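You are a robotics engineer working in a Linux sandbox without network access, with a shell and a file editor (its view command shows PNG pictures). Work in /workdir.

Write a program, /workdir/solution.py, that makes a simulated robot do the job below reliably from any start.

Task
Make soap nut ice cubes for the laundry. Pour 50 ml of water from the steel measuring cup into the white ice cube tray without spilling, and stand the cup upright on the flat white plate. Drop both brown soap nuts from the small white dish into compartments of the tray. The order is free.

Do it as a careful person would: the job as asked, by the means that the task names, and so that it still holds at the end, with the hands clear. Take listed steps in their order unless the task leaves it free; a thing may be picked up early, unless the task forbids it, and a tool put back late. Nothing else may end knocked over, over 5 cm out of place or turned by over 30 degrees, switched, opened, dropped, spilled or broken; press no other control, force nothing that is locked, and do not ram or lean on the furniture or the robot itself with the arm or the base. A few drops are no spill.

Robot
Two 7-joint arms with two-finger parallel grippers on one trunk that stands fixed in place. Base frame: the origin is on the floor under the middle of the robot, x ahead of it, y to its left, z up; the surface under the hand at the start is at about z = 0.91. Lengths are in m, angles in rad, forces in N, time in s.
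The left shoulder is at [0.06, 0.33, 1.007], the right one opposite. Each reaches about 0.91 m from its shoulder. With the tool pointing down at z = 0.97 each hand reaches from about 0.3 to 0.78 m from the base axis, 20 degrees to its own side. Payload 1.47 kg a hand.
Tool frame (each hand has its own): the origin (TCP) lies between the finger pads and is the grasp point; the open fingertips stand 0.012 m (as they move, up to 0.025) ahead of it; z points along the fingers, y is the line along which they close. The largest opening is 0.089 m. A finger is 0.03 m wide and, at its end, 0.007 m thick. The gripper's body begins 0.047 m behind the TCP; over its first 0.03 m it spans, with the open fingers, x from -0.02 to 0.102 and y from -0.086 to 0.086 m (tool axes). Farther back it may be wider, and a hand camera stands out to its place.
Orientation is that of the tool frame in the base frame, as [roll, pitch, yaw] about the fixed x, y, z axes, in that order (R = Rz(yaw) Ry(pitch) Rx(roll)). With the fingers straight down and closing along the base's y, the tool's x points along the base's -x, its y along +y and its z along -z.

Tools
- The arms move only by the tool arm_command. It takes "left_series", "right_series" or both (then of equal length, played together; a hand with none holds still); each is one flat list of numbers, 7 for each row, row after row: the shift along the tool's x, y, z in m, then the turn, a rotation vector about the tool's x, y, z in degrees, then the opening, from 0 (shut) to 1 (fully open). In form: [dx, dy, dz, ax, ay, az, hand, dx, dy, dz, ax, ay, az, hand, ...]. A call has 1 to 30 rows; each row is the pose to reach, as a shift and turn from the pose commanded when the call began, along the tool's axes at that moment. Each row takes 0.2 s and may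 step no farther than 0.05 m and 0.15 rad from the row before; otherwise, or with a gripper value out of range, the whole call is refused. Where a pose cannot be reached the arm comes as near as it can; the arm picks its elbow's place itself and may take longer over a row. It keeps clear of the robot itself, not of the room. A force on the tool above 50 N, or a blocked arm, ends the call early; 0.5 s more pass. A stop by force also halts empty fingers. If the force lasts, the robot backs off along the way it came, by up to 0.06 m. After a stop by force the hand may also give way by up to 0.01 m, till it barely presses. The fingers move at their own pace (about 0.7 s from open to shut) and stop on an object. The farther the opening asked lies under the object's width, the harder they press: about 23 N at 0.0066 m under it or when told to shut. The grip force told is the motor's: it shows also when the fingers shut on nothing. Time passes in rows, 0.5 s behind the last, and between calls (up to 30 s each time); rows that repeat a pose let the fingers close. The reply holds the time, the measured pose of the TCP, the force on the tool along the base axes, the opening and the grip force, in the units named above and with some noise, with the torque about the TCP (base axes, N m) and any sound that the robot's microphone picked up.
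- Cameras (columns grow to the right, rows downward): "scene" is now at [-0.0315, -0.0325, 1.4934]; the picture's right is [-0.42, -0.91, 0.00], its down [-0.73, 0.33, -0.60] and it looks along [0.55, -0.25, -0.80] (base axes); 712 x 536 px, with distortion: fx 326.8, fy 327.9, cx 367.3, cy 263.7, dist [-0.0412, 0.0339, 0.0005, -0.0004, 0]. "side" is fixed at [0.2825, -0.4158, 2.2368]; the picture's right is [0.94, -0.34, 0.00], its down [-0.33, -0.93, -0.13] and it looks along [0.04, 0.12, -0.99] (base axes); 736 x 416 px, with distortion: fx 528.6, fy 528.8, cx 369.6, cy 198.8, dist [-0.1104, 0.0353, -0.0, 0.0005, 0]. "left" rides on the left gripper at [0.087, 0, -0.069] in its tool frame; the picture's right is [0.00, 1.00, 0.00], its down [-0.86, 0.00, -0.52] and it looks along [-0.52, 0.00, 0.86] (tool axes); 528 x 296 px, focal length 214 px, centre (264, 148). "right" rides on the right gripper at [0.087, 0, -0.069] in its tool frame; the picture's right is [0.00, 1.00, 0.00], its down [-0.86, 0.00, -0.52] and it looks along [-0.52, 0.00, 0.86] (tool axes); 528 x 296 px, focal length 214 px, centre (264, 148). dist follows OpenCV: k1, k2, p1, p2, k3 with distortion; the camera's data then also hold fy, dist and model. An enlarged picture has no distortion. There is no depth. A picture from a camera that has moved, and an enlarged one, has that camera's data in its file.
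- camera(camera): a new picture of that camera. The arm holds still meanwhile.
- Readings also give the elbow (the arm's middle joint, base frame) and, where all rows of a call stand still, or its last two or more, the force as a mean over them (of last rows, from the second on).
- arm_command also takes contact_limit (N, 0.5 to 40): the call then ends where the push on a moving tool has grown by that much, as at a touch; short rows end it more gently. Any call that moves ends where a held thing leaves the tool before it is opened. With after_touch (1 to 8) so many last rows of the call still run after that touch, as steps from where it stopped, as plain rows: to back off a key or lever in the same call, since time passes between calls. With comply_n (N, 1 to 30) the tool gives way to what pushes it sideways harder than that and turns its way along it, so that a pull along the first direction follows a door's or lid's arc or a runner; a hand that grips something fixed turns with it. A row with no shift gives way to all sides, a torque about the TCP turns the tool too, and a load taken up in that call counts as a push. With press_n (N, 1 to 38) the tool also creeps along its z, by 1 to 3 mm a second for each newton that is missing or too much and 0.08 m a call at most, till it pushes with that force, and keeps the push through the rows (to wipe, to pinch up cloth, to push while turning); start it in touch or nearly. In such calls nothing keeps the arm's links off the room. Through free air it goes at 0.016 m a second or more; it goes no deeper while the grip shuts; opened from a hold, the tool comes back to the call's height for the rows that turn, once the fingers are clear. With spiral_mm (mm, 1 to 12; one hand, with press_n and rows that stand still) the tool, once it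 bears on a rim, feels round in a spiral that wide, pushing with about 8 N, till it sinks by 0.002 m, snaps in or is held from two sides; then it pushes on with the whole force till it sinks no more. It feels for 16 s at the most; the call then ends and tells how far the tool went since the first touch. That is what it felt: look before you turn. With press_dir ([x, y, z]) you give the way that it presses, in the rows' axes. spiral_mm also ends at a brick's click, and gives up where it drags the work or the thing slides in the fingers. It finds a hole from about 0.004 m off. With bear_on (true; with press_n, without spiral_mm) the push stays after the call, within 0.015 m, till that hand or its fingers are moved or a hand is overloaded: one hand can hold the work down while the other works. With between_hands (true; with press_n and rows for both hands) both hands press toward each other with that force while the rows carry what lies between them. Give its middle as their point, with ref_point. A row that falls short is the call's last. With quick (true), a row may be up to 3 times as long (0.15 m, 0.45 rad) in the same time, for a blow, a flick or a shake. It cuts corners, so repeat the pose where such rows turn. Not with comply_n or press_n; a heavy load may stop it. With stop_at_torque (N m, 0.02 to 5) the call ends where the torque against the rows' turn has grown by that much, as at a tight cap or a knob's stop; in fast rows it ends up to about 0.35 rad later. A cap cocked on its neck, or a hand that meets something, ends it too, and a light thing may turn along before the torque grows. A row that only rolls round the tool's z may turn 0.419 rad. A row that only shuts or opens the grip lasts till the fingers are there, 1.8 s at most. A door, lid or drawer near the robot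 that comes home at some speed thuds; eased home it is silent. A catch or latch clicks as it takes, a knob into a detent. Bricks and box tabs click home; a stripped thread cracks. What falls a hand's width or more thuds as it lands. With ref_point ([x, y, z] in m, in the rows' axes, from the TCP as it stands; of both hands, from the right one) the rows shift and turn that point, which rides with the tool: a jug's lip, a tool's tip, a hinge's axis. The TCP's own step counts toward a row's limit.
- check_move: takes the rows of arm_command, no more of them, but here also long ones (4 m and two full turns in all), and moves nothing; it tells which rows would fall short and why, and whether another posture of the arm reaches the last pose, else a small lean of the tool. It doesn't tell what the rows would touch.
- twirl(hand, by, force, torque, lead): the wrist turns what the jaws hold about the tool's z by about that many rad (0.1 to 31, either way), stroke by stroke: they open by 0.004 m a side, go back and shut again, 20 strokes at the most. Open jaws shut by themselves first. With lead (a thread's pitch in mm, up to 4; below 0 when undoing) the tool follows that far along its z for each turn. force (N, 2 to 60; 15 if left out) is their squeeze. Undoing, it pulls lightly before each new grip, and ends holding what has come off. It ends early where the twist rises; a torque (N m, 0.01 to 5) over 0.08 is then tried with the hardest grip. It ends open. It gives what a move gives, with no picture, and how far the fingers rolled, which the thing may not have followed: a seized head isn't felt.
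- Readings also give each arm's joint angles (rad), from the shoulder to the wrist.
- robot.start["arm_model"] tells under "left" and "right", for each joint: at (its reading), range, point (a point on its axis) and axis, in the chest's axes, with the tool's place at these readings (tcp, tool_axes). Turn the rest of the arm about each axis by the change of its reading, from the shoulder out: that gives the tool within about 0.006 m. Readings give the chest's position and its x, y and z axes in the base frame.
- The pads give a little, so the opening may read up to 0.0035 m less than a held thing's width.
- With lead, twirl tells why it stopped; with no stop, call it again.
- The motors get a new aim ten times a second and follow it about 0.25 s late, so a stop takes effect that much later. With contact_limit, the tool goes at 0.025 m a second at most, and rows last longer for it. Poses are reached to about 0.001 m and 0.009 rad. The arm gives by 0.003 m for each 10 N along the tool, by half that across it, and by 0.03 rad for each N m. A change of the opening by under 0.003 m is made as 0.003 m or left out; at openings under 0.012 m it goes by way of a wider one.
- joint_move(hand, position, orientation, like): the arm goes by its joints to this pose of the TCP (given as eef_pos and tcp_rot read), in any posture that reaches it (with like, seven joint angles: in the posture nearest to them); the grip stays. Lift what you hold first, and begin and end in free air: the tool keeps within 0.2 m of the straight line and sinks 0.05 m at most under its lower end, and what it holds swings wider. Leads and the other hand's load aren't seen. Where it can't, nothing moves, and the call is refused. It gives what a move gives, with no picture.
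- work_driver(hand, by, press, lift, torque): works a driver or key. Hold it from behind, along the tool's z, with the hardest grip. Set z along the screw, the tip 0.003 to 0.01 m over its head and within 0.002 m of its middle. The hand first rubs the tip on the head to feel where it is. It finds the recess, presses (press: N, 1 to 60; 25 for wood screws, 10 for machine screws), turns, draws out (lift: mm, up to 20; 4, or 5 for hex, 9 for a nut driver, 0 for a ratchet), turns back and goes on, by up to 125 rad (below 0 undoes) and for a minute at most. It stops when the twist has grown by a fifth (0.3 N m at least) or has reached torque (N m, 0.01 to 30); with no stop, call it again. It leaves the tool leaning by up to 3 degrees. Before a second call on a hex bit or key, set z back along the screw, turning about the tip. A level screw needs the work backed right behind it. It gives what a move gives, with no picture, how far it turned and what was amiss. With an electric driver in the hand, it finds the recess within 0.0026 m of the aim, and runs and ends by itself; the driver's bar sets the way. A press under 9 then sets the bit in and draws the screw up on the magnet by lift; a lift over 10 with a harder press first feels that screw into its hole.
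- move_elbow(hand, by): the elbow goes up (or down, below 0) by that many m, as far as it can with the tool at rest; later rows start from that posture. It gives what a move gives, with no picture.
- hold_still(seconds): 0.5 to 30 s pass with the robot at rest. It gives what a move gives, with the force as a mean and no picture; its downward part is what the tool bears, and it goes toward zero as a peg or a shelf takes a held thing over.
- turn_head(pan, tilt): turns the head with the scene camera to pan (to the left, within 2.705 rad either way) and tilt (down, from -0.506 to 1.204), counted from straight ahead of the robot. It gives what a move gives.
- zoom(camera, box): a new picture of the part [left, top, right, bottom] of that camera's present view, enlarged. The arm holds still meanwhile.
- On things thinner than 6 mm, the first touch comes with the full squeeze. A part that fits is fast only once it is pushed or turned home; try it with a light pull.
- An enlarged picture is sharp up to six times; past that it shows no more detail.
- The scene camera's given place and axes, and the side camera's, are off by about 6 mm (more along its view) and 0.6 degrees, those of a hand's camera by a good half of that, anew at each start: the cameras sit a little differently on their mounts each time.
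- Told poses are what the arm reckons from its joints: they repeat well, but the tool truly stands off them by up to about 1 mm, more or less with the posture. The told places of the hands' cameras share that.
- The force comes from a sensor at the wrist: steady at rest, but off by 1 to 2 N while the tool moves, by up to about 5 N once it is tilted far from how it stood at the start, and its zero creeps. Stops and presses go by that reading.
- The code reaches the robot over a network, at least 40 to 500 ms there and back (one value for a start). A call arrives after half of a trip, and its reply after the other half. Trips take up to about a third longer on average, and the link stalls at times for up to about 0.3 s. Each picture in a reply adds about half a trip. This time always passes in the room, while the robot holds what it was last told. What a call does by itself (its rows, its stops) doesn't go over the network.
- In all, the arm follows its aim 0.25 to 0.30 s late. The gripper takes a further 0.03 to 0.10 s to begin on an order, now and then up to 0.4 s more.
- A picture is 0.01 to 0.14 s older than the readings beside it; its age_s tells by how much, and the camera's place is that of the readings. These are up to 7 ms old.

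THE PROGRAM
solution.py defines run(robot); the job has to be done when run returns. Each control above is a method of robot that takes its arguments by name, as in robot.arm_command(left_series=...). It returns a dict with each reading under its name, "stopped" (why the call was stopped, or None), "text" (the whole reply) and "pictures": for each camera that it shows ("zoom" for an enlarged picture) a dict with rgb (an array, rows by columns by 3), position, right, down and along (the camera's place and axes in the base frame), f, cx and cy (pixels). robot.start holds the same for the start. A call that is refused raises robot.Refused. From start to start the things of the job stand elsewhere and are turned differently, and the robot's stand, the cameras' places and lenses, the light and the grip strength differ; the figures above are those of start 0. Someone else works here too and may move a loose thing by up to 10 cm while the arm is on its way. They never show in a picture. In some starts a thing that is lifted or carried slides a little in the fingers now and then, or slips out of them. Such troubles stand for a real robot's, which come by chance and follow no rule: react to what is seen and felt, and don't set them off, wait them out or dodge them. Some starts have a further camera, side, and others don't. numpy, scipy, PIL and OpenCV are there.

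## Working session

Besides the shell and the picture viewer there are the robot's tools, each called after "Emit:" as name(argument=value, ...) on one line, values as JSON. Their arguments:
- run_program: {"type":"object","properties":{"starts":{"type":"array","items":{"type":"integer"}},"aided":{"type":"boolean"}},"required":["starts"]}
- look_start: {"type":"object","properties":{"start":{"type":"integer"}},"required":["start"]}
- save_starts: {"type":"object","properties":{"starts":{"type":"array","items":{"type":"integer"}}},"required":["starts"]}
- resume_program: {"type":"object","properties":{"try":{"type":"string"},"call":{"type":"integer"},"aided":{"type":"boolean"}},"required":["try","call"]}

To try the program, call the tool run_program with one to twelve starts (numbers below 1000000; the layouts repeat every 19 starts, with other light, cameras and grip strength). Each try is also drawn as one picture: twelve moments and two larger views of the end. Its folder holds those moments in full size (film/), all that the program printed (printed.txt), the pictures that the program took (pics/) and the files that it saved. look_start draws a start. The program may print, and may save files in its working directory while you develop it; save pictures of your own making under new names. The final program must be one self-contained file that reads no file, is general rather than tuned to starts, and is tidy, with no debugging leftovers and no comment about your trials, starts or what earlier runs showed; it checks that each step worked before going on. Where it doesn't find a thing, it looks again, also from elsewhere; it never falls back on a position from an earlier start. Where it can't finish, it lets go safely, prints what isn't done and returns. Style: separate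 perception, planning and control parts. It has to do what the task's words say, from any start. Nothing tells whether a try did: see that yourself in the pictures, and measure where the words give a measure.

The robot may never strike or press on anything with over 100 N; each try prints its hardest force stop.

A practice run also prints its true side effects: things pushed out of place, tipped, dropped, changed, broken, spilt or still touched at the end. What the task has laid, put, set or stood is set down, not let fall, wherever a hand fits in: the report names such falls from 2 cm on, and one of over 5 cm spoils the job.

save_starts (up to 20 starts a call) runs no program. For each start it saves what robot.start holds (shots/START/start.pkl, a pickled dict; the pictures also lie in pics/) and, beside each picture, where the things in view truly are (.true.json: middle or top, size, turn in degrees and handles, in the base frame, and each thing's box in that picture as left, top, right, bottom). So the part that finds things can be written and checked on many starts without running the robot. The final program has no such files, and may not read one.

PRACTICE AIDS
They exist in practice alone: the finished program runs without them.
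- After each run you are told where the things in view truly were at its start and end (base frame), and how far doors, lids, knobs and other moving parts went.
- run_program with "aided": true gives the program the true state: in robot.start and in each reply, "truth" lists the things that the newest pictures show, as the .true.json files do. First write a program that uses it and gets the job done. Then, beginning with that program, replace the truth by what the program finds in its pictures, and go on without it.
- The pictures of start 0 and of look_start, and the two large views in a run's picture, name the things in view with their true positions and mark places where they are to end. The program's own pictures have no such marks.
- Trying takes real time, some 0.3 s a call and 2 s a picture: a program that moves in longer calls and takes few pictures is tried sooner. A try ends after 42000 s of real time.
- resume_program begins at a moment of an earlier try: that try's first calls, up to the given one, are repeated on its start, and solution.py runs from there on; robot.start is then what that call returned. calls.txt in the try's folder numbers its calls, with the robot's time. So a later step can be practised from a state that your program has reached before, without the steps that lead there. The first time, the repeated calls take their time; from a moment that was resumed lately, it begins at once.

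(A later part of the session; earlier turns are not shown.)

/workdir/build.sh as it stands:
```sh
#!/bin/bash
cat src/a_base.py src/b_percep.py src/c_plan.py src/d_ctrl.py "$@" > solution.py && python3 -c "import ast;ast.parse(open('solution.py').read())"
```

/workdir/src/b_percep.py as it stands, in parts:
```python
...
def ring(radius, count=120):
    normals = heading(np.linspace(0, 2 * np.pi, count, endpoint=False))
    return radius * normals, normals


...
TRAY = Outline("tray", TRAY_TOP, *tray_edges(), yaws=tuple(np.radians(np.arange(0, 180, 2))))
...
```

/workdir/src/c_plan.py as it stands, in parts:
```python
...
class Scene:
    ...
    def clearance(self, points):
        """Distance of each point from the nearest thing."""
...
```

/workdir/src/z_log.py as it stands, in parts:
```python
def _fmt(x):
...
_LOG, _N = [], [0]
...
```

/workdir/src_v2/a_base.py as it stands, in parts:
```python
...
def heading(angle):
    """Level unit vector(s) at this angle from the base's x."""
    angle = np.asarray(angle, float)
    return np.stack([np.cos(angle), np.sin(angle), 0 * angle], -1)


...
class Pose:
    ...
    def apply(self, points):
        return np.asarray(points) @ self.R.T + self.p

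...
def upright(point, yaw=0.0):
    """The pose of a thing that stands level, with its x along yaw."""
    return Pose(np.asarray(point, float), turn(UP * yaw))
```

Emit:
run_program(starts=[1046,1054,1047,1050,1060,1061], aided=true)

```text
start 1046: the program ran to its end; ended at 68 s after 46 calls; force stops 0; side effects: none; picture: runs/029_start1046/film.png
truly, at the start (base frame, m): measuring cup middle [0.345, -0.51, 0.936], turned 174.0 degrees; ice cube tray middle [0.312, -0.244, 0.926], turned -98.0 degrees; side plate middle [0.555, -0.285, 0.92], turned -90.0 degrees; soap nut middle [0.473, -0.108, 0.923], turned -99.0 degrees; soap nut middle [0.518, -0.125, 0.924], turned 156.0 degrees; whipping disc middle [0.497, 0.007, 0.942], turned to -0.0 degrees (shut 0.0, open 360.0); soap nut dish middle [0.486, -0.104, 0.925], turned -89.0 degrees; blender foot middle [0.574, 0.007, 0.941], turned -90.0 degrees
truly, at the end (base frame, m): measuring cup middle [0.345, -0.51, 0.936], turned 174.0 degrees; ice cube tray middle [0.312, -0.244, 0.926], turned -98.0 degrees; side plate middle [0.555, -0.285, 0.92], turned -90.0 degrees; soap nut middle [0.334, -0.173, 0.923], turned -3.0 degrees; soap nut middle [0.312, -0.172, 0.92], turned -135.0 degrees; soap nut dish middle [0.486, -0.104, 0.925], turned -89.0 degrees; whipping disc middle [0.497, 0.007, 0.942], turned to -0.0 degrees (shut 0.0, open 360.0); blender foot middle [0.574, 0.007, 0.941], turned -90.0 degrees; glass bowl middle [0.635, 0.25, 0.97], turned -90.0 degrees; paper towel middle [0.605, 0.584, 0.914], its own corners [[0.485, 0.684, 0.91], [0.497, 0.473, 0.914], [0.722, 0.484, 0.911], [0.709, 0.703, 0.91]], 96% lying open
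truly, parts that move: whipping disc turns from 0 (shut) to 360 (open) degrees: -0 at the start, -0 to -0 on the way, -0 at the end; kitchen scale tare button slides from 0 (shut) to 2 (open) mm: -0 at the start, -0 to -0 on the way, -0 at the end; kettle lid turns from 0 (shut) to 82 (open) degrees: -0 at the start, -0 to -0 on the way, -0 at the end; blender high speed button slides from 0 (shut) to 3 (open) mm: -0 at the start, -0 to -0 on the way, -0 at the end; blender low speed button slides from 0 (shut) to 3 (open) mm: -0 at the start, -0 to -0 on the way, -0 at the end
Soap nuts in the tray: 2. Water poured: about 0 ml.
Not done: the water in the tray is not 50 ml.

start 1054: the program ran to its end; ended at 70 s after 49 calls; force stops 0; side effects: none; picture: runs/029_start1054/film.png
truly, at the start (base frame, m): measuring cup middle [0.342, -0.263, 0.936], turned -148.0 degrees; ice cube tray middle [0.375, 0.001, 0.926], turned 99.0 degrees; side plate middle [0.605, -0.235, 0.92], turned -90.0 degrees; soap nut middle [0.523, -0.058, 0.923], turned -99.0 degrees; soap nut middle [0.568, -0.075, 0.924], turned 156.0 degrees; whipping disc middle [0.547, 0.057, 0.942], turned to -0.0 degrees (shut 0.0, open 360.0); soap nut dish middle [0.536, -0.054, 0.925], turned -89.0 degrees; blender foot middle [0.624, 0.057, 0.941], turned -90.0 degrees
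truly, at the end (base frame, m): measuring cup middle [0.342, -0.263, 0.936], turned -148.0 degrees; ice cube tray middle [0.375, 0.001, 0.926], turned 99.0 degrees; side plate middle [0.605, -0.235, 0.92], turned -90.0 degrees; soap nut middle [0.398, -0.061, 0.922], turned 155.0 degrees; soap nut middle [0.358, -0.076, 0.92], turned 77.0 degrees; soap nut dish middle [0.536, -0.054, 0.925], turned -89.0 degrees; whipping disc middle [0.547, 0.057, 0.942], turned to -0.0 degrees (shut 0.0, open 360.0); blender foot middle [0.624, 0.057, 0.941], turned -90.0 degrees; glass bowl middle [0.685, 0.3, 0.97], turned -90.0 degrees
truly, parts that move: whipping disc turns from 0 (shut) to 360 (open) degrees: -0 at the start, -0 to -0 on the way, -0 at the end; kitchen scale tare button slides from 0 (shut) to 2 (open) mm: -0 at the start, -0 to -0 on the way, -0 at the end; blender high speed button slides from 0 (shut) to 3 (open) mm: -0 at the start, -0 to -0 on the way, -0 at the end; blender low speed button slides from 0 (shut) to 3 (open) mm: -0 at the start, -0 to -0 on the way, -0 at the end
Soap nuts in the tray: 2. Water poured: about 0 ml.
Not done: the water in the tray is not 50 ml.

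start 1047: the program ran to its end; ended at 71 s after 48 calls; force stops 0; side effects: none; picture: runs/029_start1047/film.png
truly, at the start (base frame, m): measuring cup middle [0.349, -0.546, 0.936], turned -128.0 degrees; ice cube tray middle [0.307, -0.258, 0.926], turned 86.0 degrees; side plate middle [0.555, -0.335, 0.92], turned -90.0 degrees; soap nut middle [0.475, -0.162, 0.923], turned -115.0 degrees; soap nut middle [0.518, -0.175, 0.924], turned 156.0 degrees; whipping disc middle [0.497, -0.043, 0.942], turned to -0.0 degrees (shut 0.0, open 360.0); blender foot middle [0.574, -0.043, 0.941], turned -90.0 degrees; soap nut dish middle [0.486, -0.154, 0.925], turned -89.0 degrees; kitchen scale tare button middle [0.5, -0.579, 0.929], slid to -0.0 (shut 0.0, open 0.002); kitchen scale middle [0.59, -0.53, 0.919], turned -94.0 degrees; glass bowl middle [0.635, 0.2, 0.97], turned -90.0 degrees; white board middle [0.635, 0.2, 0.914], turned -88.0 degrees; stick blender middle [0.766, -0.044, 0.938], turned -90.0 degrees; blender high speed button middle [0.785, -0.042, 0.964], slid to -0.0 (shut 0.0, open 0.003); kettle lid middle [0.825, -0.506, 1.125], turned to -0.0 degrees (shut 0.0, open 82.0)
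truly, at the end (base frame, m): measuring cup middle [0.349, -0.546, 0.936], turned -128.0 degrees; ice cube tray middle [0.307, -0.258, 0.926], turned 86.0 degrees; side plate middle [0.555, -0.335, 0.92], turned -90.0 degrees; soap nut middle [0.342, -0.187, 0.922], turned 94.0 degrees; soap nut middle [0.284, -0.18, 0.922], turned 0.0 degrees; soap nut dish middle [0.486, -0.154, 0.925], turned -89.0 degrees; whipping disc middle [0.497, -0.043, 0.942], turned to -0.0 degrees (shut 0.0, open 360.0); blender foot middle [0.574, -0.043, 0.941], turned -90.0 degrees; paper towel middle [0.605, 0.534, 0.914], its own corners [[0.485, 0.634, 0.91], [0.497, 0.423, 0.914], [0.722, 0.434, 0.911], [0.709, 0.653, 0.91]], 96% lying open
truly, parts that move: whipping disc turns from 0 (shut) to 360 (open) degrees: -0 at the start, -0 to -0 on the way, -0 at the end; kitchen scale tare button slides from 0 (shut) to 2 (open) mm: -0 at the start, -0 to -0 on the way, -0 at the end; blender high speed button slides from 0 (shut) to 3 (open) mm: -0 at the start, -0 to -0 on the way, -0 at the end; kettle lid turns from 0 (shut) to 82 (open) degrees: -0 at the start, -0 to -0 on the way, -0 at the end; blender low speed button slides from 0 (shut) to 3 (open) mm: -0 at the start, -0 to -0 on the way, -0 at the end
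Soap nuts in the tray: 2. Water poured: about 0 ml.
Not done: the water in the tray is not 50 ml.

start 1050: the program ran to its end; ended at 109 s after 79 calls; force stops 0; side effects: none; picture: runs/029_start1050/film.png
truly, at the start (base frame, m): measuring cup middle [0.343, -0.522, 0.936], turned -163.0 degrees; ice cube tray middle [0.35, -0.2, 0.926], turned -90.0 degrees; side plate middle [0.555, -0.285, 0.92], turned -90.0 degrees; soap nut middle [0.474, -0.111, 0.923], turned -107.0 degrees; soap nut middle [0.517, -0.125, 0.924], turned 157.0 degrees; whipping disc middle [0.497, 0.007, 0.942], turned to -0.0 degrees (shut 0.0, open 360.0); soap nut dish middle [0.486, -0.104, 0.925], turned -89.0 degrees; blender foot middle [0.574, 0.007, 0.941], turned -90.0 degrees; kitchen scale tare button middle [0.5, -0.529, 0.929], slid to -0.0 (shut 0.0, open 0.002); kitchen scale middle [0.59, -0.48, 0.919], turned -94.0 degrees
truly, at the end (base frame, m): measuring cup middle [0.343, -0.522, 0.936], turned -163.0 degrees; ice cube tray middle [0.35, -0.2, 0.926], turned -90.0 degrees; side plate middle [0.555, -0.285, 0.92], turned -90.0 degrees; soap nut middle [0.374, -0.265, 0.921], turned 130.0 degrees; soap nut middle [0.364, -0.125, 0.923], turned -174.0 degrees; soap nut dish middle [0.486, -0.104, 0.925], turned -89.0 degrees; kitchen scale tare button middle [0.5, -0.529, 0.929], slid to -0.0 (shut 0.0, open 0.002); whipping disc middle [0.497, 0.007, 0.942], turned to -0.0 degrees (shut 0.0, open 360.0); kitchen scale middle [0.59, -0.48, 0.919], turned -94.0 degrees; blender foot middle [0.574, 0.007, 0.941], turned -90.0 degrees; glass bowl middle [0.635, 0.25, 0.97], turned -90.0 degrees; paper towel middle [0.605,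 0.584, 0.914], its own corners [[0.485, 0.684, 0.91], [0.497, 0.473, 0.914], [0.722, 0.484, 0.911], [0.709, 0.703, 0.91]], 96% lying open; measuring jug middle [0.745, -0.26, 0.982], turned 110.0 degrees
truly, parts that move: whipping disc turns from 0 (shut) to 360 (open) degrees: -0 at the start, -0 to -0 on the way, -0 at the end; kitchen scale tare button slides from 0 (shut) to 2 (open) mm: -0 at the start, -0 to -0 on the way, -0 at the end; kettle lid turns from 0 (shut) to 82 (open) degrees: -0 at the start, -0 to -0 on the way, -0 at the end; blender high speed button slides from 0 (shut) to 3 (open) mm: -0 at the start, -0 to -0 on the way, -0 at the end; blender low speed button slides from 0 (shut) to 3 (open) mm: -0 at the start, -0 to -0 on the way, -0 at the end; kettle switch turns from 0 (shut) to 14 (open) degrees: 0 at the start, 0 to 0 on the way, 0 at the end
Soap nuts in the tray: 2. Water poured: about 0 ml.
Not done: the water in the tray is not 50 ml.

start 1060: the program ran to its end; ended at 76 s after 50 calls; force stops 0; side effects: none; picture: runs/029_start1060/film.png
truly, at the start (base frame, m): measuring cup middle [0.42, -0.437, 0.936], turned -129.0 degrees; ice cube tray middle [0.45, -0.2, 0.926], turned -90.0 degrees; side plate middle [0.655, -0.285, 0.92], turned -90.0 degrees; soap nut middle [0.575, -0.112, 0.923], turned -115.0 degrees; soap nut middle [0.618, -0.125, 0.924], turned 156.0 degrees; whipping disc middle [0.597, 0.007, 0.942], turned to -0.0 degrees (shut 0.0, open 360.0); soap nut dish middle [0.586, -0.104, 0.925], turned -89.0 degrees; blender foot middle [0.674, 0.007, 0.941], turned -90.0 degrees
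truly, at the end (base frame, m): measuring cup middle [0.42, -0.437, 0.936], turned -129.0 degrees; ice cube tray middle [0.45, -0.2, 0.926], turned -90.0 degrees; side plate middle [0.655, -0.285, 0.92], turned -90.0 degrees; soap nut middle [0.462, -0.135, 0.922], turned 147.0 degrees; soap nut middle [0.435, -0.136, 0.923], turned 75.0 degrees; soap nut dish middle [0.586, -0.104, 0.925], turned -89.0 degrees; whipping disc middle [0.597, 0.007, 0.942], turned to -0.0 degrees (shut 0.0, open 360.0); blender foot middle [0.674, 0.007, 0.941], turned -90.0 degrees
truly, parts that move: whipping disc turns from 0 (shut) to 360 (open) degrees: -0 at the start, -0 to -0 on the way, -0 at the end; kitchen scale tare button slides from 0 (shut) to 2 (open) mm: -0 at the start, -0 to -0 on the way, -0 at the end; blender high speed button slides from 0 (shut) to 3 (open) mm: -0 at the start, -0 to -0 on the way, -0 at the end; blender low speed button slides from 0 (shut) to 3 (open) mm: -0 at the start, -0 to -0 on the way, -0 at the end
Soap nuts in the tray: 2. Water poured: about 0 ml.
Not done: the water in the tray is not 50 ml.

start 1061: the program ran to its end; ended at 125 s after 86 calls; force stops 0; side effects: none; picture: runs/029_start1061/film.png
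truly, at the start (base frame, m): measuring cup middle [0.398, -0.55, 0.936], turned 172.0 degrees; ice cube tray middle [0.363, -0.232, 0.926], turned -82.0 degrees; side plate middle [0.605, -0.285, 0.92], turned -90.0 degrees; soap nut middle [0.525, -0.112, 0.923], turned -115.0 degrees; soap nut middle [0.568, -0.125, 0.924], turned 156.0 degrees; kitchen scale tare button middle [0.55, -0.529, 0.929], slid to -0.0 (shut 0.0, open 0.002); whipping disc middle [0.547, 0.007, 0.942], turned to -0.0 degrees (shut 0.0, open 360.0); soap nut dish middle [0.536, -0.104, 0.925], turned -89.0 degrees; kitchen scale middle [0.64, -0.48, 0.919], turned -94.0 degrees; blender foot middle [0.624, 0.007, 0.941], turned -90.0 degrees
truly, at the end (base frame, m): measuring cup middle [0.398, -0.55, 0.936], turned 172.0 degrees; ice cube tray middle [0.364, -0.323, 0.926], turned -82.0 degrees; side plate middle [0.605, -0.285, 0.92], turned -90.0 degrees; soap nut middle [0.328, -0.251, 0.921], turned -78.0 degrees; soap nut middle [0.379, -0.25, 0.923], turned -150.0 degrees; soap nut dish middle [0.542, -0.104, 0.925], turned -90.0 degrees; whipping disc middle [0.547, 0.007, 0.942], turned to -0.0 degrees (shut 0.0, open 360.0); kitchen scale tare button middle [0.55, -0.529, 0.929], slid to -0.0 (shut 0.0, open 0.002)
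truly, parts that move: kitchen scale tare button slides from 0 (shut) to 2 (open) mm: -0 at the start, -0 to -0 on the way, -0 at the end; whipping disc turns from 0 (shut) to 360 (open) degrees: -0 at the start, -0 to -0 on the way, -0 at the end; kettle lid turns from 0 (shut) to 82 (open) degrees: -0 at the start, -0 to -0 on the way, -0 at the end; kettle switch turns from 0 (shut) to 14 (open) degrees: 0 at the start, 0 to 0 on the way, 0 at the end
Soap nuts in the tray: 2. Water poured: about 0 ml.
Not done: the water in the tray is not 50 ml.
```

```bash
cd /workdir && cat runs/029_start1061/log.txt | cut -c1-140; echo; grep -v "^update" runs/029_start1050/log.txt | cut -c1-120 | sed -n 12,50p; grep -h TIGHT runs/029*/log.txt
```

```text
22.8 calibrate() [(0.0005,-0.0018,-0.0082|0),339]
22.8 find_wall() -0.6120
22.8 find_front() 0.2700
22.8 find_cup() [0.44, -0.556, 0.9617]
22.8 find_handle() [3.0020,0.7256]
22.8 survey() 
update dish True (0.5352,-0.1031,0.9400|0)
31.1 nuts_in_round() [[0.5255, -0.111, 0.924],[0.5685, -0.1238, 0.924]]
update dish True (0.5377,-0.1032,0.9400|0)
33.4 nuts_in_round() [[0.526, -0.1105, 0.924],[0.5684, -0.1239, 0.924]]
36.8 feel((0.5260,-0.1105,0.9410|0)) 0.0010
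grip 0.000 -> 0.0184 at (0.5266,-0.1099,0.9424|0)
39.3 pick_nut([[0.5255, -0.111, 0.924],[0.5685, -0.1238, 0.924]]) True
grip 0.032 -> 0.0328 at (0.4071,-0.1495,0.9789|0)
grip 0.000 -> 0.0000 at (0.4069,-0.1495,0.9992|0)
LET FALL at [ 0.407 -0.149  0.979]
update tray True (0.3643,-0.3232,0.9420|97)
update tray True (0.3647,-0.3229,0.9420|97)
51.8 nuts_at_tray() [[],[]]
update tray True (0.3645,-0.3232,0.9420|97)
54.0 nuts_at_tray() [[],[]]
update tray True (0.3642,-0.3235,0.9420|97)
56.1 nuts_at_tray() [[],[]]
update dish True (0.5352,-0.1026,0.9400|0)
59.0 nuts_in_round() [[0.5681, -0.1237, 0.924]]
update dish True (0.5380,-0.1041,0.9400|0)
61.2 nuts_in_round() [[0.5689, -0.1233, 0.924]]
64.5 feel((0.5620,-0.1193,0.9410|-30)) 0.0004
grip 0.000 -> 0.0152 at (0.5645,-0.1204,0.9414|-30)
67.2 pick_nut([[0.5681, -0.1237, 0.924]]) True
update tray True (0.3643,-0.3234,0.9420|97)
74.3 feel((0.3773,-0.2511,0.9700|7)) 0.0005
grip 0.029 -> 0.0288 at (0.3772,-0.2510,0.9706|8)
77.0 drop_nut() 10
update tray True (0.3642,-0.3237,0.9420|98)
78.9 nuts_at_tray() [[10],[]]
update dish True (0.5352,-0.1037,0.9400|0)
81.6 nuts_in_round() []
update tray True (0.3647,-0.3230,0.9420|98)
84.5 nuts_at_tray() [[10],[]]
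update tray True (0.3645,-0.3234,0.9420|97)
86.6 nuts_at_tray() [[10],[]]
update tray True (0.3643,-0.3238,0.9420|97)
88.7 nuts_at_tray() [[10],[]]
update plate True (0.6052,-0.2832,0.9300|0)
91.6 nuts_in_round() []
104.8 new_spot() [0.462, -0.128, 0.919]
110.8 feel((0.4465,-0.1321,0.9360|15)) 0.0007
grip 0.000 -> 0.0164 at (0.4573,-0.1294,0.9357|15)
113.9 pick_nut([[0.462, -0.128, 0.919]]) True
update tray True (0.3641,-0.3225,0.9420|97)
120.6 feel((0.3332,-0.2559,0.9700|7)) 0.0003
grip 0.030 -> 0.0300 at (0.3332,-0.2561,0.9699|7)
123.3 drop_nut() 11
update tray True (0.3643,-0.3236,0.9420|97)
125.1 nuts_at_tray() [[11,10],[]]
125.1 move_nuts() 

grip 0.031 -> 0.0307 at (0.4026,-0.1241,0.9785|-0)
grip 0.000 -> 0.0000 at (0.4028,-0.1243,0.9986|-0)
LET FALL at [ 0.404 -0.124  0.979]
41.6 nuts_at_tray() [[],[]]
43.5 nuts_at_tray() [[],[]]
45.5 nuts_at_tray() [[],[]]
48.5 nuts_in_round() [[0.5165, -0.1238, 0.924]]
52.7 nuts_in_round() [[0.5161, -0.1235, 0.924]]
55.6 feel((0.5126,-0.1215,0.9410|-30)) 0.0004
grip 0.000 -> 0.0151 at (0.5129,-0.1216,0.9410|-30)
57.1 pick_nut([[0.5165, -0.1238, 0.924]]) True
63.1 feel((0.3718,-0.1314,0.9700|-0)) 0.0007
grip 0.029 -> 0.0289 at (0.3718,-0.1319,0.9695|-0)
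65.7 drop_nut() 10
67.5 nuts_at_tray() [[10],[]]
69.5 nuts_in_round() []
71.7 nuts_at_tray() [[10],[]]
73.7 nuts_at_tray() [[10],[]]
75.7 nuts_at_tray() [[10],[]]
78.5 nuts_in_round() []
90.1 new_spot() [0.464, -0.22, 0.919]
96.8 feel((0.4605,-0.2180,0.9360|-30)) 0.0008
grip 0.000 -> 0.0200 at (0.4608,-0.2174,0.9357|-30)
98.3 pick_nut([[0.464, -0.22, 0.919]]) True
104.2 feel((0.3722,-0.2687,0.9700|0)) 0.0006
grip 0.034 -> 0.0335 at (0.3722,-0.2687,0.9695|-0)
107.1 drop_nut() 2
108.9 nuts_at_tray() [[10,2],[]]
108.9 move_nuts() 
3.9 TIGHT ball 2 -0.002 [1.21, -0.52, -0.46, 1.68, -0.24, 1.93, -2.42]
4.2 TIGHT ball 3 -0.064 [1.33, -0.74, -0.42, 1.64, -0.34, 2.17, -2.32]
```

```bash
cd /workdir
cat > src/z_moved.py <<'E'


import zlib
_R = []
def _shift(job, name, why, keep=lambda p: True):
    if not _R: _R.append(np.random.default_rng(zlib.crc32(job.robot.start["pictures"]["right"]["rgb"].tobytes())))
    rng, sc = _R[0], job.scene
    old = getattr(sc, name); size = {"tray": 0.05, "dish": 0.073, "plate": 0.099, "cup": 0.04}[name]
    for _ in range(500):
        new = upright(old.p + heading(rng.uniform(0, 7)) * rng.uniform(0.05, 0.1), old.yaw)
        others = replace(sc, **{name: None}); others.back += 0.05
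        pts = new.apply(TRAY.points if name == "tray" else ring(size)[0]); pts[:, 2] = 0.925
        if new.p[0] > sc.front + 0.035 and others.clearance(pts).min() > (0.0 if name in ("tray", "cup") else -0.5) and new.p[0] < old.p[0] + (0.1 if name in ("tray", "cup") else 0) and keep(new):
            setattr(sc, name, new); _LOG.append(f"FALSIFIED {name} before {why}: {_fmt(old)} -> {_fmt(new)}"); return
def _once(method, names, after=False):
    f = getattr(Job, method); done = []
    def g(self, *a):
        if not done and not after:
            for n in names: _shift(self, n, method)
        r = f(self, *a)
        if not done and after:
            for n in names: _shift(self, n, "after " + method)
        done.append(1)
        return r
    setattr(Job, method, g)
_once("survey", ["dish", "cup"], True)
_once("drop_nut", ["tray"])
_once("inspect_cup", ["cup"], True)
_once("bring_cup_to_tray", ["tray"])
_once("stand_cup_on_plate", ["plate"])
E
./build.sh src/z_log.py src/z_moved.py
```

```text
(no output)
```

Emit:
run_program(starts=[1049,1051,1056,1059,1062,1063], aided=true)

```text
start 1049: the program ran to its end; ended at 181 s after 134 calls; force stops 0; side effects: none; picture: runs/030_start1049/film.png
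truly, at the start (base frame, m): measuring cup middle [0.432, -0.569, 0.936], turned 120.0 degrees; ice cube tray middle [0.362, -0.258, 0.926], turned -90.0 degrees; side plate middle [0.605, -0.335, 0.92], turned -90.0 degrees; soap nut middle [0.524, -0.161, 0.923], turned -107.0 degrees; soap nut middle [0.567, -0.175, 0.924], turned 157.0 degrees; whipping disc middle [0.547, -0.043, 0.942], turned to -0.0 degrees (shut 0.0, open 360.0); soap nut dish middle [0.536, -0.154, 0.925], turned -89.0 degrees; kitchen scale tare button middle [0.55, -0.579, 0.929], slid to -0.0 (shut 0.0, open 0.002); blender foot middle [0.624, -0.043, 0.941], turned -90.0 degrees; kitchen scale middle [0.64, -0.53, 0.919], turned -94.0 degrees
truly, at the end (base frame, m): measuring cup middle [0.565, -0.335, 0.942], turned -179.0 degrees; ice cube tray middle [0.362, -0.258, 0.926], turned -90.0 degrees; side plate middle [0.605, -0.335, 0.92], turned -90.0 degrees; soap nut middle [0.383, -0.187, 0.921], turned -162.0 degrees; soap nut middle [0.337, -0.191, 0.922], turned -172.0 degrees; measuring jug middle [0.795, -0.31, 0.982], turned 110.0 degrees; soap nut dish middle [0.536, -0.154, 0.925], turned -89.0 degrees; kitchen scale middle [0.64, -0.53, 0.919], turned -94.0 degrees; blender cord middle [0.823, -0.169, 0.926]; kitchen scale tare button middle [0.55, -0.579, 0.929], slid to -0.0 (shut 0.0, open 0.002); blender foot middle [0.624, -0.043, 0.941], turned -90.0 degrees; whipping disc middle [0.547, -0.043, 0.942], turned to -0.0 degrees (shut 0.0, open 360.0); kitchen roll middle [0.945, -0.32, 1.025], turned -90.0 degrees; kettle switch middle [0.802, -0.588, 0.948], turned to 0.0 degrees (shut 0.0, open 14.0); kettle middle [0.884, -0.533, 1.024], turned -70.0 degrees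; kettle base middle [0.874, -0.503, 0.921], turned -70.0 degrees
truly, parts that move: whipping disc turns from 0 (shut) to 360 (open) degrees: -0 at the start, -0 to -0 on the way, -0 at the end; kitchen scale tare button slides from 0 (shut) to 2 (open) mm: -0 at the start, -0 to -0 on the way, -0 at the end; blender high speed button slides from 0 (shut) to 3 (open) mm: -0 at the start, -0 to -0 on the way, -0 at the end; blender low speed button slides from 0 (shut) to 3 (open) mm: -0 at the start, -0 to -0 on the way, -0 at the end; kettle switch turns from 0 (shut) to 14 (open) degrees: 0 at the start, 0 to 0 on the way, 0 at the end; kettle lid turns from 0 (shut) to 82 (open) degrees: -0 at the start, -0 to -0 on the way, -0 at the end
Soap nuts in the tray: 2. Water poured: about 52 ml.

start 1051: the program ran to its end; ended at 182 s after 115 calls; force stops 0; side effects: none; picture: runs/030_start1051/film.png
truly, at the start (base frame, m): measuring cup middle [0.437, -0.528, 0.936], turned -7.0 degrees; ice cube tray middle [0.371, -0.211, 0.926], turned -89.0 degrees; side plate middle [0.655, -0.285, 0.92], turned -90.0 degrees; soap nut middle [0.575, -0.112, 0.923], turned -115.0 degrees; soap nut middle [0.618, -0.125, 0.924], turned 156.0 degrees; whipping disc middle [0.597, 0.007, 0.942], turned to -0.0 degrees (shut 0.0, open 360.0); soap nut dish middle [0.586, -0.104, 0.925], turned -89.0 degrees; blender foot middle [0.674, 0.007, 0.941], turned -90.0 degrees
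truly, at the end (base frame, m): measuring cup middle [0.624, -0.259, 0.942], turned 141.0 degrees; ice cube tray middle [0.371, -0.211, 0.926], turned -89.0 degrees; side plate middle [0.655, -0.285, 0.92], turned -90.0 degrees; soap nut middle [0.383, -0.138, 0.921], turned -56.0 degrees; soap nut middle [0.356, -0.142, 0.922], turned 43.0 degrees; measuring jug middle [0.845, -0.26, 0.982], turned 110.0 degrees; kitchen scale middle [0.69, -0.48, 0.919], turned -94.0 degrees; soap nut dish middle [0.586, -0.104, 0.925], turned -89.0 degrees; kitchen scale tare button middle [0.6, -0.529, 0.929], slid to -0.0 (shut 0.0, open 0.002); blender cord middle [0.873, -0.119, 0.926]; kettle lid middle [0.925, -0.456, 1.125], turned to -0.0 degrees (shut 0.0, open 82.0); kettle switch middle [0.852, -0.538, 0.948], turned to 0.0 degrees (shut 0.0, open 14.0); blender foot middle [0.674, 0.007, 0.941], turned -90.0 degrees; kettle middle [0.934, -0.483, 1.024], turned -70.0 degrees; whipping disc middle [0.597, 0.007, 0.942], turned to -0.0 degrees (shut 0.0, open 360.0); kettle base middle [0.924, -0.453, 0.921], turned -70.0 degrees
truly, parts that move: whipping disc turns from 0 (shut) to 360 (open) degrees: -0 at the start, -0 to -0 on the way, -0 at the end; kitchen scale tare button slides from 0 (shut) to 2 (open) mm: -0 at the start, -0 to -0 on the way, -0 at the end; kettle switch turns from 0 (shut) to 14 (open) degrees: 0 at the start, 0 to 0 on the way, 0 at the end; kettle lid turns from 0 (shut) to 82 (open) degrees: -0 at the start, -0 to -0 on the way, -0 at the end
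Soap nuts in the tray: 2. Water poured: about 51 ml.

start 1056: the program ran to its end; ended at 140 s after 104 calls; force stops 0; side effects: none; picture: runs/030_start1056/film.png
truly, at the start (base frame, m): measuring cup middle [0.303, -0.449, 0.936], turned 171.0 degrees; ice cube tray middle [0.3, -0.234, 0.926], turned -93.0 degrees; side plate middle [0.555, -0.335, 0.92], turned -90.0 degrees; soap nut middle [0.473, -0.158, 0.923], turned -99.0 degrees; soap nut middle [0.517, -0.175, 0.924], turned 157.0 degrees; whipping disc middle [0.497, -0.043, 0.942], turned to -0.0 degrees (shut 0.0, open 360.0); soap nut dish middle [0.486, -0.154, 0.925], turned -89.0 degrees; kitchen scale tare button middle [0.5, -0.579, 0.929], slid to -0.0 (shut 0.0, open 0.002); blender foot middle [0.574, -0.043, 0.941], turned -90.0 degrees; kitchen scale middle [0.59, -0.53, 0.919], turned -94.0 degrees
truly, at the end (base frame, m): measuring cup middle [0.514, -0.333, 0.942], turned 178.0 degrees; ice cube tray middle [0.295, -0.196, 0.926], turned -91.0 degrees; side plate middle [0.555, -0.335, 0.92], turned -90.0 degrees; soap nut middle [0.323, -0.126, 0.922], turned 147.0 degrees; soap nut middle [0.276, -0.123, 0.921], turned -123.0 degrees; measuring jug middle [0.745, -0.31, 0.982], turned 110.0 degrees; kitchen scale middle [0.59, -0.53, 0.919], turned -94.0 degrees; soap nut dish middle [0.486, -0.154, 0.925], turned -89.0 degrees; kitchen scale tare button middle [0.5, -0.579, 0.929], slid to -0.0 (shut 0.0, open 0.002); blender cord middle [0.773, -0.169, 0.926]; kettle switch middle [0.752, -0.588, 0.948], turned to 0.0 degrees (shut 0.0, open 14.0); blender foot middle [0.574, -0.043, 0.941], turned -90.0 degrees; kettle middle [0.834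, -0.533, 1.024], turned -70.0 degrees; whipping disc middle [0.497, -0.043, 0.942], turned to -0.0 degrees (shut 0.0, open 360.0); kettle base middle [0.824, -0.503, 0.921], turned -70.0 degrees; kitchen roll middle [0.895, -0.32, 1.025], turned -90.0 degrees
truly, parts that move: whipping disc turns from 0 (shut) to 360 (open) degrees: -0 at the start, -0 to -0 on the way, -0 at the end; kitchen scale tare button slides from 0 (shut) to 2 (open) mm: -0 at the start, -0 to -0 on the way, -0 at the end; blender high speed button slides from 0 (shut) to 3 (open) mm: -0 at the start, -0 to -0 on the way, -0 at the end; blender low speed button slides from 0 (shut) to 3 (open) mm: -0 at the start, -0 to -0 on the way, -0 at the end; kettle switch turns from 0 (shut) to 14 (open) degrees: 0 at the start, 0 to 0 on the way, 0 at the end; kettle lid turns from 0 (shut) to 82 (open) degrees: -0 at the start, -0 to -0 on the way, -0 at the end
Soap nuts in the tray: 2. Water poured: about 50 ml.

start 1059: the program ran to its end; ended at 133 s after 103 calls; force stops 0; side effects: none; picture: runs/030_start1059/film.png
truly, at the start (base frame, m): measuring cup middle [0.326, -0.551, 0.936], turned 171.0 degrees; ice cube tray middle [0.33, -0.246, 0.926], turned -105.0 degrees; side plate middle [0.555, -0.335, 0.92], turned -90.0 degrees; soap nut middle [0.471, -0.155, 0.923], turned -94.0 degrees; soap nut middle [0.518, -0.176, 0.924], turned 157.0 degrees; whipping disc middle [0.497, -0.043, 0.942], turned to -0.0 degrees (shut 0.0, open 360.0); soap nut dish middle [0.486, -0.154, 0.925], turned -89.0 degrees; blender foot middle [0.574, -0.043, 0.941], turned -90.0 degrees; kitchen scale tare button middle [0.5, -0.579, 0.929], slid to -0.0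 (shut 0.0, open 0.002); kitchen scale middle [0.59, -0.53, 0.919], turned -94.0 degrees; glass bowl middle [0.635, 0.2, 0.97], turned -90.0 degrees
truly, at the end (base frame, m): measuring cup middle [0.517, -0.323, 0.942], turned 166.0 degrees; ice cube tray middle [0.33, -0.246, 0.926], turned -105.0 degrees; side plate middle [0.555, -0.335, 0.92], turned -90.0 degrees; soap nut middle [0.376, -0.181, 0.922], turned 59.0 degrees; soap nut middle [0.327, -0.173, 0.921], turned -77.0 degrees; measuring jug middle [0.745, -0.31, 0.982], turned 110.0 degrees; kitchen scale middle [0.59, -0.53, 0.919], turned -94.0 degrees; soap nut dish middle [0.486, -0.154, 0.925], turned -89.0 degrees; kitchen scale tare button middle [0.5, -0.579, 0.929], slid to -0.0 (shut 0.0, open 0.002); blender cord middle [0.773, -0.169, 0.926]; kettle lid middle [0.825, -0.506, 1.125], turned to -0.0 degrees (shut 0.0, open 82.0); kettle switch middle [0.752, -0.588, 0.948], turned to 0.0 degrees (shut 0.0, open 14.0); blender foot middle [0.574, -0.043, 0.941], turned -90.0 degrees; kettle middle [0.834, -0.533, 1.024], turned -70.0 degrees; whipping disc middle [0.497, -0.043, 0.942], turned to -0.0 degrees (shut 0.0, open 360.0); kettle base middle [0.824, -0.503, 0.921], turned -70.0 degrees
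truly, parts that move: whipping disc turns from 0 (shut) to 360 (open) degrees: -0 at the start, -0 to -0 on the way, -0 at the end; kitchen scale tare button slides from 0 (shut) to 2 (open) mm: -0 at the start, -0 to -0 on the way, -0 at the end; blender high speed button slides from 0 (shut) to 3 (open) mm: -0 at the start, -0 to -0 on the way, -0 at the end; blender low speed button slides from 0 (shut) to 3 (open) mm: -0 at the start, -0 to -0 on the way, -0 at the end; kettle switch turns from 0 (shut) to 14 (open) degrees: 0 at the start, 0 to 0 on the way, 0 at the end; kettle lid turns from 0 (shut) to 82 (open) degrees: -0 at the start, -0 to -0 on the way, -0 at the end
Soap nuts in the tray: 2. Water poured: about 49 ml.

start 1062: the program ran to its end; ended at 200 s after 124 calls; force stops 0; side effects: none; picture: runs/030_start1062/film.png
truly, at the start (base frame, m): measuring cup middle [0.41, -0.508, 0.936], turned -38.0 degrees; ice cube tray middle [0.348, -0.265, 0.926], turned 96.0 degrees; side plate middle [0.605, -0.285, 0.92], turned -90.0 degrees; soap nut middle [0.524, -0.111, 0.923], turned -107.0 degrees; soap nut middle [0.567, -0.125, 0.924], turned 157.0 degrees; kitchen scale tare button middle [0.55, -0.529, 0.929], slid to -0.0 (shut 0.0, open 0.002); whipping disc middle [0.547, 0.007, 0.942], turned to -0.0 degrees (shut 0.0, open 360.0); soap nut dish middle [0.536, -0.104, 0.925], turned -89.0 degrees; kitchen scale middle [0.64, -0.48, 0.919], turned -94.0 degrees; blender foot middle [0.624, 0.007, 0.941], turned -90.0 degrees
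truly, at the end (base frame, m): measuring cup middle [0.566, -0.287, 0.942], turned -176.0 degrees; ice cube tray middle [0.331, -0.217, 0.926], turned 93.0 degrees; side plate middle [0.605, -0.285, 0.92], turned -90.0 degrees; soap nut middle [0.353, -0.142, 0.922], turned -125.0 degrees; soap nut middle [0.312, -0.143, 0.921], turned 19.0 degrees; measuring jug middle [0.795, -0.26, 0.982], turned 110.0 degrees; soap nut dish middle [0.536, -0.104, 0.925], turned -89.0 degrees; kitchen scale middle [0.64, -0.48, 0.919], turned -94.0 degrees; blender cord middle [0.823, -0.119, 0.926]; kitchen scale tare button middle [0.55, -0.529, 0.929], slid to -0.0 (shut 0.0, open 0.002); blender foot middle [0.624, 0.007, 0.941], turned -90.0 degrees; whipping disc middle [0.547, 0.007, 0.942], turned to -0.0 degrees (shut 0.0, open 360.0); kettle lid middle [0.875, -0.456, 1.125], turned to -0.0 degrees (shut 0.0, open 82.0); kitchen roll middle [0.945, -0.27, 1.025], turned -90.0 degrees; kettle switch middle [0.802, -0.538, 0.948], turned to 0.0 degrees (shut 0.0, open 14.0); kettle middle [0.884, -0.483, 1.024], turned -70.0 degrees
truly, parts that move: kitchen scale tare button slides from 0 (shut) to 2 (open) mm: -0 at the start, -0 to -0 on the way, -0 at the end; whipping disc turns from 0 (shut) to 360 (open) degrees: -0 at the start, -0 to -0 on the way, -0 at the end; blender high speed button slides from 0 (shut) to 3 (open) mm: -0 at the start, -0 to -0 on the way, -0 at the end; kettle switch turns from 0 (shut) to 14 (open) degrees: 0 at the start, 0 to 0 on the way, 0 at the end; kettle lid turns from 0 (shut) to 82 (open) degrees: -0 at the start, -0 to -0 on the way, -0 at the end
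Soap nuts in the tray: 2. Water poured: about 50 ml.

start 1063: the program ran to its end; ended at 157 s after 110 calls; force stops 0; side effects: none; picture: runs/030_start1063/film.png
truly, at the start (base frame, m): measuring cup middle [0.41, -0.393, 0.936], turned 93.0 degrees; ice cube tray middle [0.341, -0.11, 0.926], turned -99.0 degrees; side plate middle [0.605, -0.235, 0.92], turned -90.0 degrees; soap nut middle [0.525, -0.062, 0.923], turned -115.0 degrees; soap nut middle [0.568, -0.075, 0.924], turned 156.0 degrees; whipping disc middle [0.547, 0.057, 0.942], turned to -0.0 degrees (shut 0.0, open 360.0); soap nut dish middle [0.536, -0.054, 0.925], turned -89.0 degrees; kitchen scale tare button middle [0.55, -0.479, 0.929], slid to -0.0 (shut 0.0, open 0.002); blender foot middle [0.624, 0.057, 0.941], turned -90.0 degrees
truly, at the end (base frame, m): measuring cup middle [0.563, -0.226, 0.942], turned 165.0 degrees; ice cube tray middle [0.33, -0.091, 0.926], turned -104.0 degrees; side plate middle [0.605, -0.235, 0.92], turned -90.0 degrees; soap nut middle [0.362, -0.02, 0.922], turned -168.0 degrees; soap nut middle [0.335, -0.022, 0.92], turned 167.0 degrees; measuring jug middle [0.795, -0.21, 0.982], turned 110.0 degrees; kitchen scale middle [0.64, -0.43, 0.919], turned -94.0 degrees; soap nut dish middle [0.536, -0.054, 0.925], turned -89.0 degrees; kitchen scale tare button middle [0.55, -0.479, 0.929], slid to -0.0 (shut 0.0, open 0.002); blender cord middle [0.823, -0.069, 0.926]; kettle lid middle [0.876, -0.406, 1.125], turned to -0.0 degrees (shut 0.0, open 82.0); kettle switch middle [0.802, -0.488, 0.948], turned to 0.0 degrees (shut 0.0, open 14.0); blender foot middle [0.624, 0.057, 0.941], turned -90.0 degrees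; kettle middle [0.885, -0.433, 1.024], turned -70.0 degrees; whipping disc middle [0.547, 0.057, 0.942], turned to -0.0 degrees (shut 0.0, open 360.0); kettle base middle [0.874, -0.403, 0.921], turned -70.0 degrees
truly, parts that move: whipping disc turns from 0 (shut) to 360 (open) degrees: -0 at the start, -0 to -0 on the way, -0 at the end; kitchen scale tare button slides from 0 (shut) to 2 (open) mm: -0 at the start, -0 to -0 on the way, -0 at the end; blender high speed button slides from 0 (shut) to 3 (open) mm: -0 at the start, -0 to -0 on the way, -0 at the end; blender low speed button slides from 0 (shut) to 3 (open) mm: -0 at the start, -0 to -0 on the way, -0 at the end; kettle switch turns from 0 (shut) to 14 (open) degrees: 0 at the start, 0 to 0 on the way, 0 at the end; kettle lid turns from 0 (shut) to 82 (open) degrees: -0 at the start, -0 to -0 on the way, -0 at the end
Soap nuts in the tray: 2. Water poured: about 53 ml.
```

```bash
cd /workdir; for s in 1049 1062; do echo == $s; grep -v "^grip\|find_handle\|water_in\|next_pour\|feel(\|nuts_in\|find_held\|check_hold" runs/030_start$s/log.txt | cut -c1-130 | sed -n 5,200p; done; grep -h "TIGHT\|RAISED" runs/030*/log.txt
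```

```text
== 1049
22.3 survey() 
FALSIFIED dish before after survey: (0.5340,-0.1540,0.9400|0) -> (0.4779,-0.1084,0.9400|0)
FALSIFIED cup before after survey: (0.4520,-0.6060,0.9617|119) -> (0.4054,-0.5807,0.9617|119)
update dish True (0.5340,-0.1528,0.9400|0)
update dish True (0.5347,-0.1537,0.9400|0)
update dish True (0.5367,-0.1542,0.9400|0)
38.6 pick_nut([[0.5241, -0.1604, 0.924],[0.5665, -0.1738, 0.924]]) True
FALSIFIED tray before drop_nut: (0.3620,-0.2580,0.9420|90) -> (0.3575,-0.1623,0.9420|90)
update tray True (0.3618,-0.2228,0.9420|90)
update tray True (0.3625,-0.2577,0.9420|90)
update tray True (0.3621,-0.2582,0.9420|90)
51.5 drop_nut() 10
update tray True (0.3624,-0.2573,0.9420|91)
53.3 nuts_at_tray() [[10],[]]
update dish True (0.5346,-0.1540,0.9400|0)
update dish True (0.5369,-0.1551,0.9400|0)
62.2 pick_nut([[0.5666, -0.1739, 0.924]]) True
update tray True (0.3620,-0.2576,0.9420|90)
71.6 drop_nut() 11
update tray True (0.3621,-0.2573,0.9420|90)
73.4 nuts_at_tray() [[11,10],[]]
73.4 move_nuts() 
79.8 measure_rim() 
79.8 find_cup() [0.4534, -0.6067, 0.9617]
79.8 measure_rim() [0.4529, -0.6065, 0.9617]
82.8 measure_rim() [0.4533, -0.6063, 0.9617]
85.5 measure_rim() [0.4534, -0.6059, 0.9617]
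85.5 inspect_cup() 
FALSIFIED cup before after inspect_cup: (0.4532,-0.6063,0.9617|120) -> (0.4384,-0.5539,0.9617|120)
update tray False (0.3621,-0.2573,0.9420|90)
update plate False (0.6040,-0.3340,0.9300|0)
94.7 nothing_moved() False
94.7 take_cup(-1.0472) False
97.9 measure_rim() 
97.9 find_cup() [0.4524, -0.6039, 0.9617]
97.9 measure_rim() [0.4526, -0.606, 0.962]
105.4 measure_rim() [0.4532, -0.6063, 0.962]
108.0 measure_rim() [0.4536, -0.6059, 0.962]
108.0 inspect_cup() 
update tray False (0.3621,-0.2573,0.9420|90)
update plate True (0.6037,-0.3357,0.9300|0)
110.5 nothing_moved() True
120.7 slide_cup() 
122.0 measure_rim() [0.4533, -0.5504, 0.962]
127.4 measure_rim() [0.4533, -0.5502, 0.9617]
127.4 inspect_cup() 
update tray False (0.3621,-0.2573,0.9420|90)
update plate False (0.6037,-0.3357,0.9300|0)
136.7 nothing_moved() True
   sits [0.0, -0.0, -0.7] pitch 0.9 width 0.0776 water 97.6
143.6 take_cup(-1.0647) True
FALSIFIED tray before bring_cup_to_tray: (0.3621,-0.2573,0.9420|90) -> (0.3783,-0.3174,0.9420|90)
   sits [0.6, -0.0, -0.7] pitch 1.1 width 0.0776 water 97.6
update tray True (0.3620,-0.2572,0.9420|90)
   sits [0.3, -0.0, -0.7] pitch 0.9 width 0.0776 water 97.6
   sits [0.4, -0.0, -0.2] pitch 0.4 width 0.0776 water 97.6
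update tray True (0.3621,-0.2574,0.9420|90)
   sits [0.3, -0.0, -0.7] pitch 0.6 width 0.0776 water 97.6
157.5 bring_cup_to_tray(Pour(34.8,54.4)) True
   sits [-0.3, -0.6, -0.1] pitch -2.4 width 0.0772 water 47.6
   sits [-0.3, 0.0, -0.2] pitch -2.3 width 0.0772 water 47.6
165.9 tip_cup(Pour(34.8,54.4)) 
FALSIFIED plate before stand_cup_on_plate: (0.6037,-0.3357,0.9300|0) -> (0.5406,-0.3406,0.9300|0)
update plate True (0.6062,-0.3344,0.9300|0)
   sits [-0.0, 0.0, 0.8] pitch -5.2 width 0.0772 water 47.6
update plate True (0.6063,-0.3347,0.9300|0)
   sits [0.2, 0.0, 1.4] pitch -5.3 width 0.0772 water 47.6
177.6 set_cup_down(0.9160) 
177.6 stand_cup_on_plate() 
180.4 measure_rim() [0.6074, -0.3346, 0.968]
180.4 cup_as_expected() True
update plate True (0.6052,-0.3377,0.9300|0)
180.4 cup_on_plate() True
180.4 pour_water() 
== 1062
21.6 survey() 
FALSIFIED dish before after survey: (0.5360,-0.1040,0.9400|0) -> (0.4563,-0.1349,0.9400|0)
FALSIFIED cup before after survey: (0.3780,-0.4820,0.9617|-37) -> (0.4422,-0.5031,0.9617|-37)
update dish True (0.5348,-0.1043,0.9400|0)
update dish True (0.5359,-0.1044,0.9400|0)
update dish True (0.5374,-0.1044,0.9400|0)
37.3 pick_nut([[0.5251, -0.1108, 0.924],[0.5677, -0.1241, 0.924]]) True
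FALSIFIED tray before drop_nut: (0.3480,-0.2640,0.9420|96) -> (0.3112,-0.3246,0.9420|96)
update tray True (0.3484,-0.2641,0.9420|96)
update tray True (0.3483,-0.2654,0.9420|96)
50.5 drop_nut() 10
update tray True (0.3488,-0.2647,0.9420|96)
52.5 nuts_at_tray() [[10],[]]
update dish True (0.5355,-0.1035,0.9400|0)
update dish True (0.5378,-0.1047,0.9400|0)
65.6 pick_nut([[0.5673, -0.1238, 0.924]]) True
update tray True (0.3484,-0.2642,0.9420|96)
76.6 drop_nut() 11
update tray True (0.3486,-0.2648,0.9420|96)
78.6 nuts_at_tray() [[11,10],[]]
78.6 move_nuts() 
84.6 measure_rim() 
84.6 find_cup() [0.3802, -0.4791, 0.9617]
84.6 measure_rim() [0.3781, -0.4822, 0.9623]
88.4 measure_rim() [0.3779, -0.4818, 0.962]
92.7 measure_rim() [0.3779, -0.4821, 0.9628]
92.7 inspect_cup() 
FALSIFIED cup before after inspect_cup: (0.3780,-0.4820,0.9624|-37) -> (0.3325,-0.5476,0.9624|-37)
update tray False (0.3486,-0.2648,0.9420|96)
update plate False (0.6060,-0.2860,0.9300|0)
99.0 nothing_moved() False
99.0 slide_cup() 
107.9 measure_rim() 
107.9 find_cup() [0.3765, -0.4816, 0.9617]
107.9 measure_rim() [0.3777, -0.4821, 0.9623]
111.7 measure_rim() [0.3779, -0.482, 0.9623]
114.9 measure_rim() [0.3777, -0.482, 0.962]
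114.9 inspect_cup() 
update tray False (0.3486,-0.2648,0.9420|96)
update plate True (0.6049,-0.2853,0.9300|0)
121.7 nothing_moved() True
138.1 slide_cup() 
140.1 measure_rim() [0.3762, -0.4826, 0.9625]
143.3 measure_rim() [0.3764, -0.4822, 0.9628]
143.3 inspect_cup() 
update tray False (0.3486,-0.2648,0.9420|96)
update plate False (0.6049,-0.2853,0.9300|0)
149.4 nothing_moved() True
   sits [0.4, 1.2, -0.3] pitch 0.8 width 0.0776 water 97.4
157.5 take_cup(-1.4486) True
FALSIFIED tray before bring_cup_to_tray: (0.3486,-0.2648,0.9420|96) -> (0.3733,-0.1946,0.9420|96)
   sits [1.0, -0.0, 0.1] pitch 0.7 width 0.0776 water 97.4
update tray True (0.3326,-0.2176,0.9420|93)
   sits [0.6, -0.6, -1.4] pitch 0.7 width 0.0776 water 97.4
   sits [0.6, 0.0, -0.9] pitch 0.7 width 0.0776 water 97.4
update tray True (0.3324,-0.2173,0.9420|93)
   sits [0.3, 0.0, -0.9] pitch 0.9 width 0.0776 water 97.4
174.3 bring_cup_to_tray(Pour(34.9,54.5)) True
   sits [-0.8, 0.0, -0.3] pitch 0.2 width 0.0776 water 47.4
182.2 tip_cup(Pour(34.9,54.5)) 
FALSIFIED plate before stand_cup_on_plate: (0.6049,-0.2853,0.9300|0) -> (0.5433,-0.2316,0.9300|0)
update plate True (0.6082,-0.2849,0.9300|0)
   sits [0.1, 0.0, -0.3] pitch 0.2 width 0.0776 water 47.4
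update plate True (0.6073,-0.2845,0.9300|0)
   sits [0.1, 0.0, -0.8] pitch 0.2 width 0.0776 water 47.4
195.9 set_cup_down(0.9160) 
195.9 stand_cup_on_plate() 
198.9 measure_rim() [0.6091, -0.2849, 0.9682]
198.9 cup_as_expected() True
update plate True (0.6063,-0.2861,0.9300|0)
198.9 cup_on_plate() True
198.9 pour_water() 
84.3 TIGHT ball 4 0.001 [0.64, -0.4, -0.7, 2.09, -0.32, 1.45, -0.65]
```

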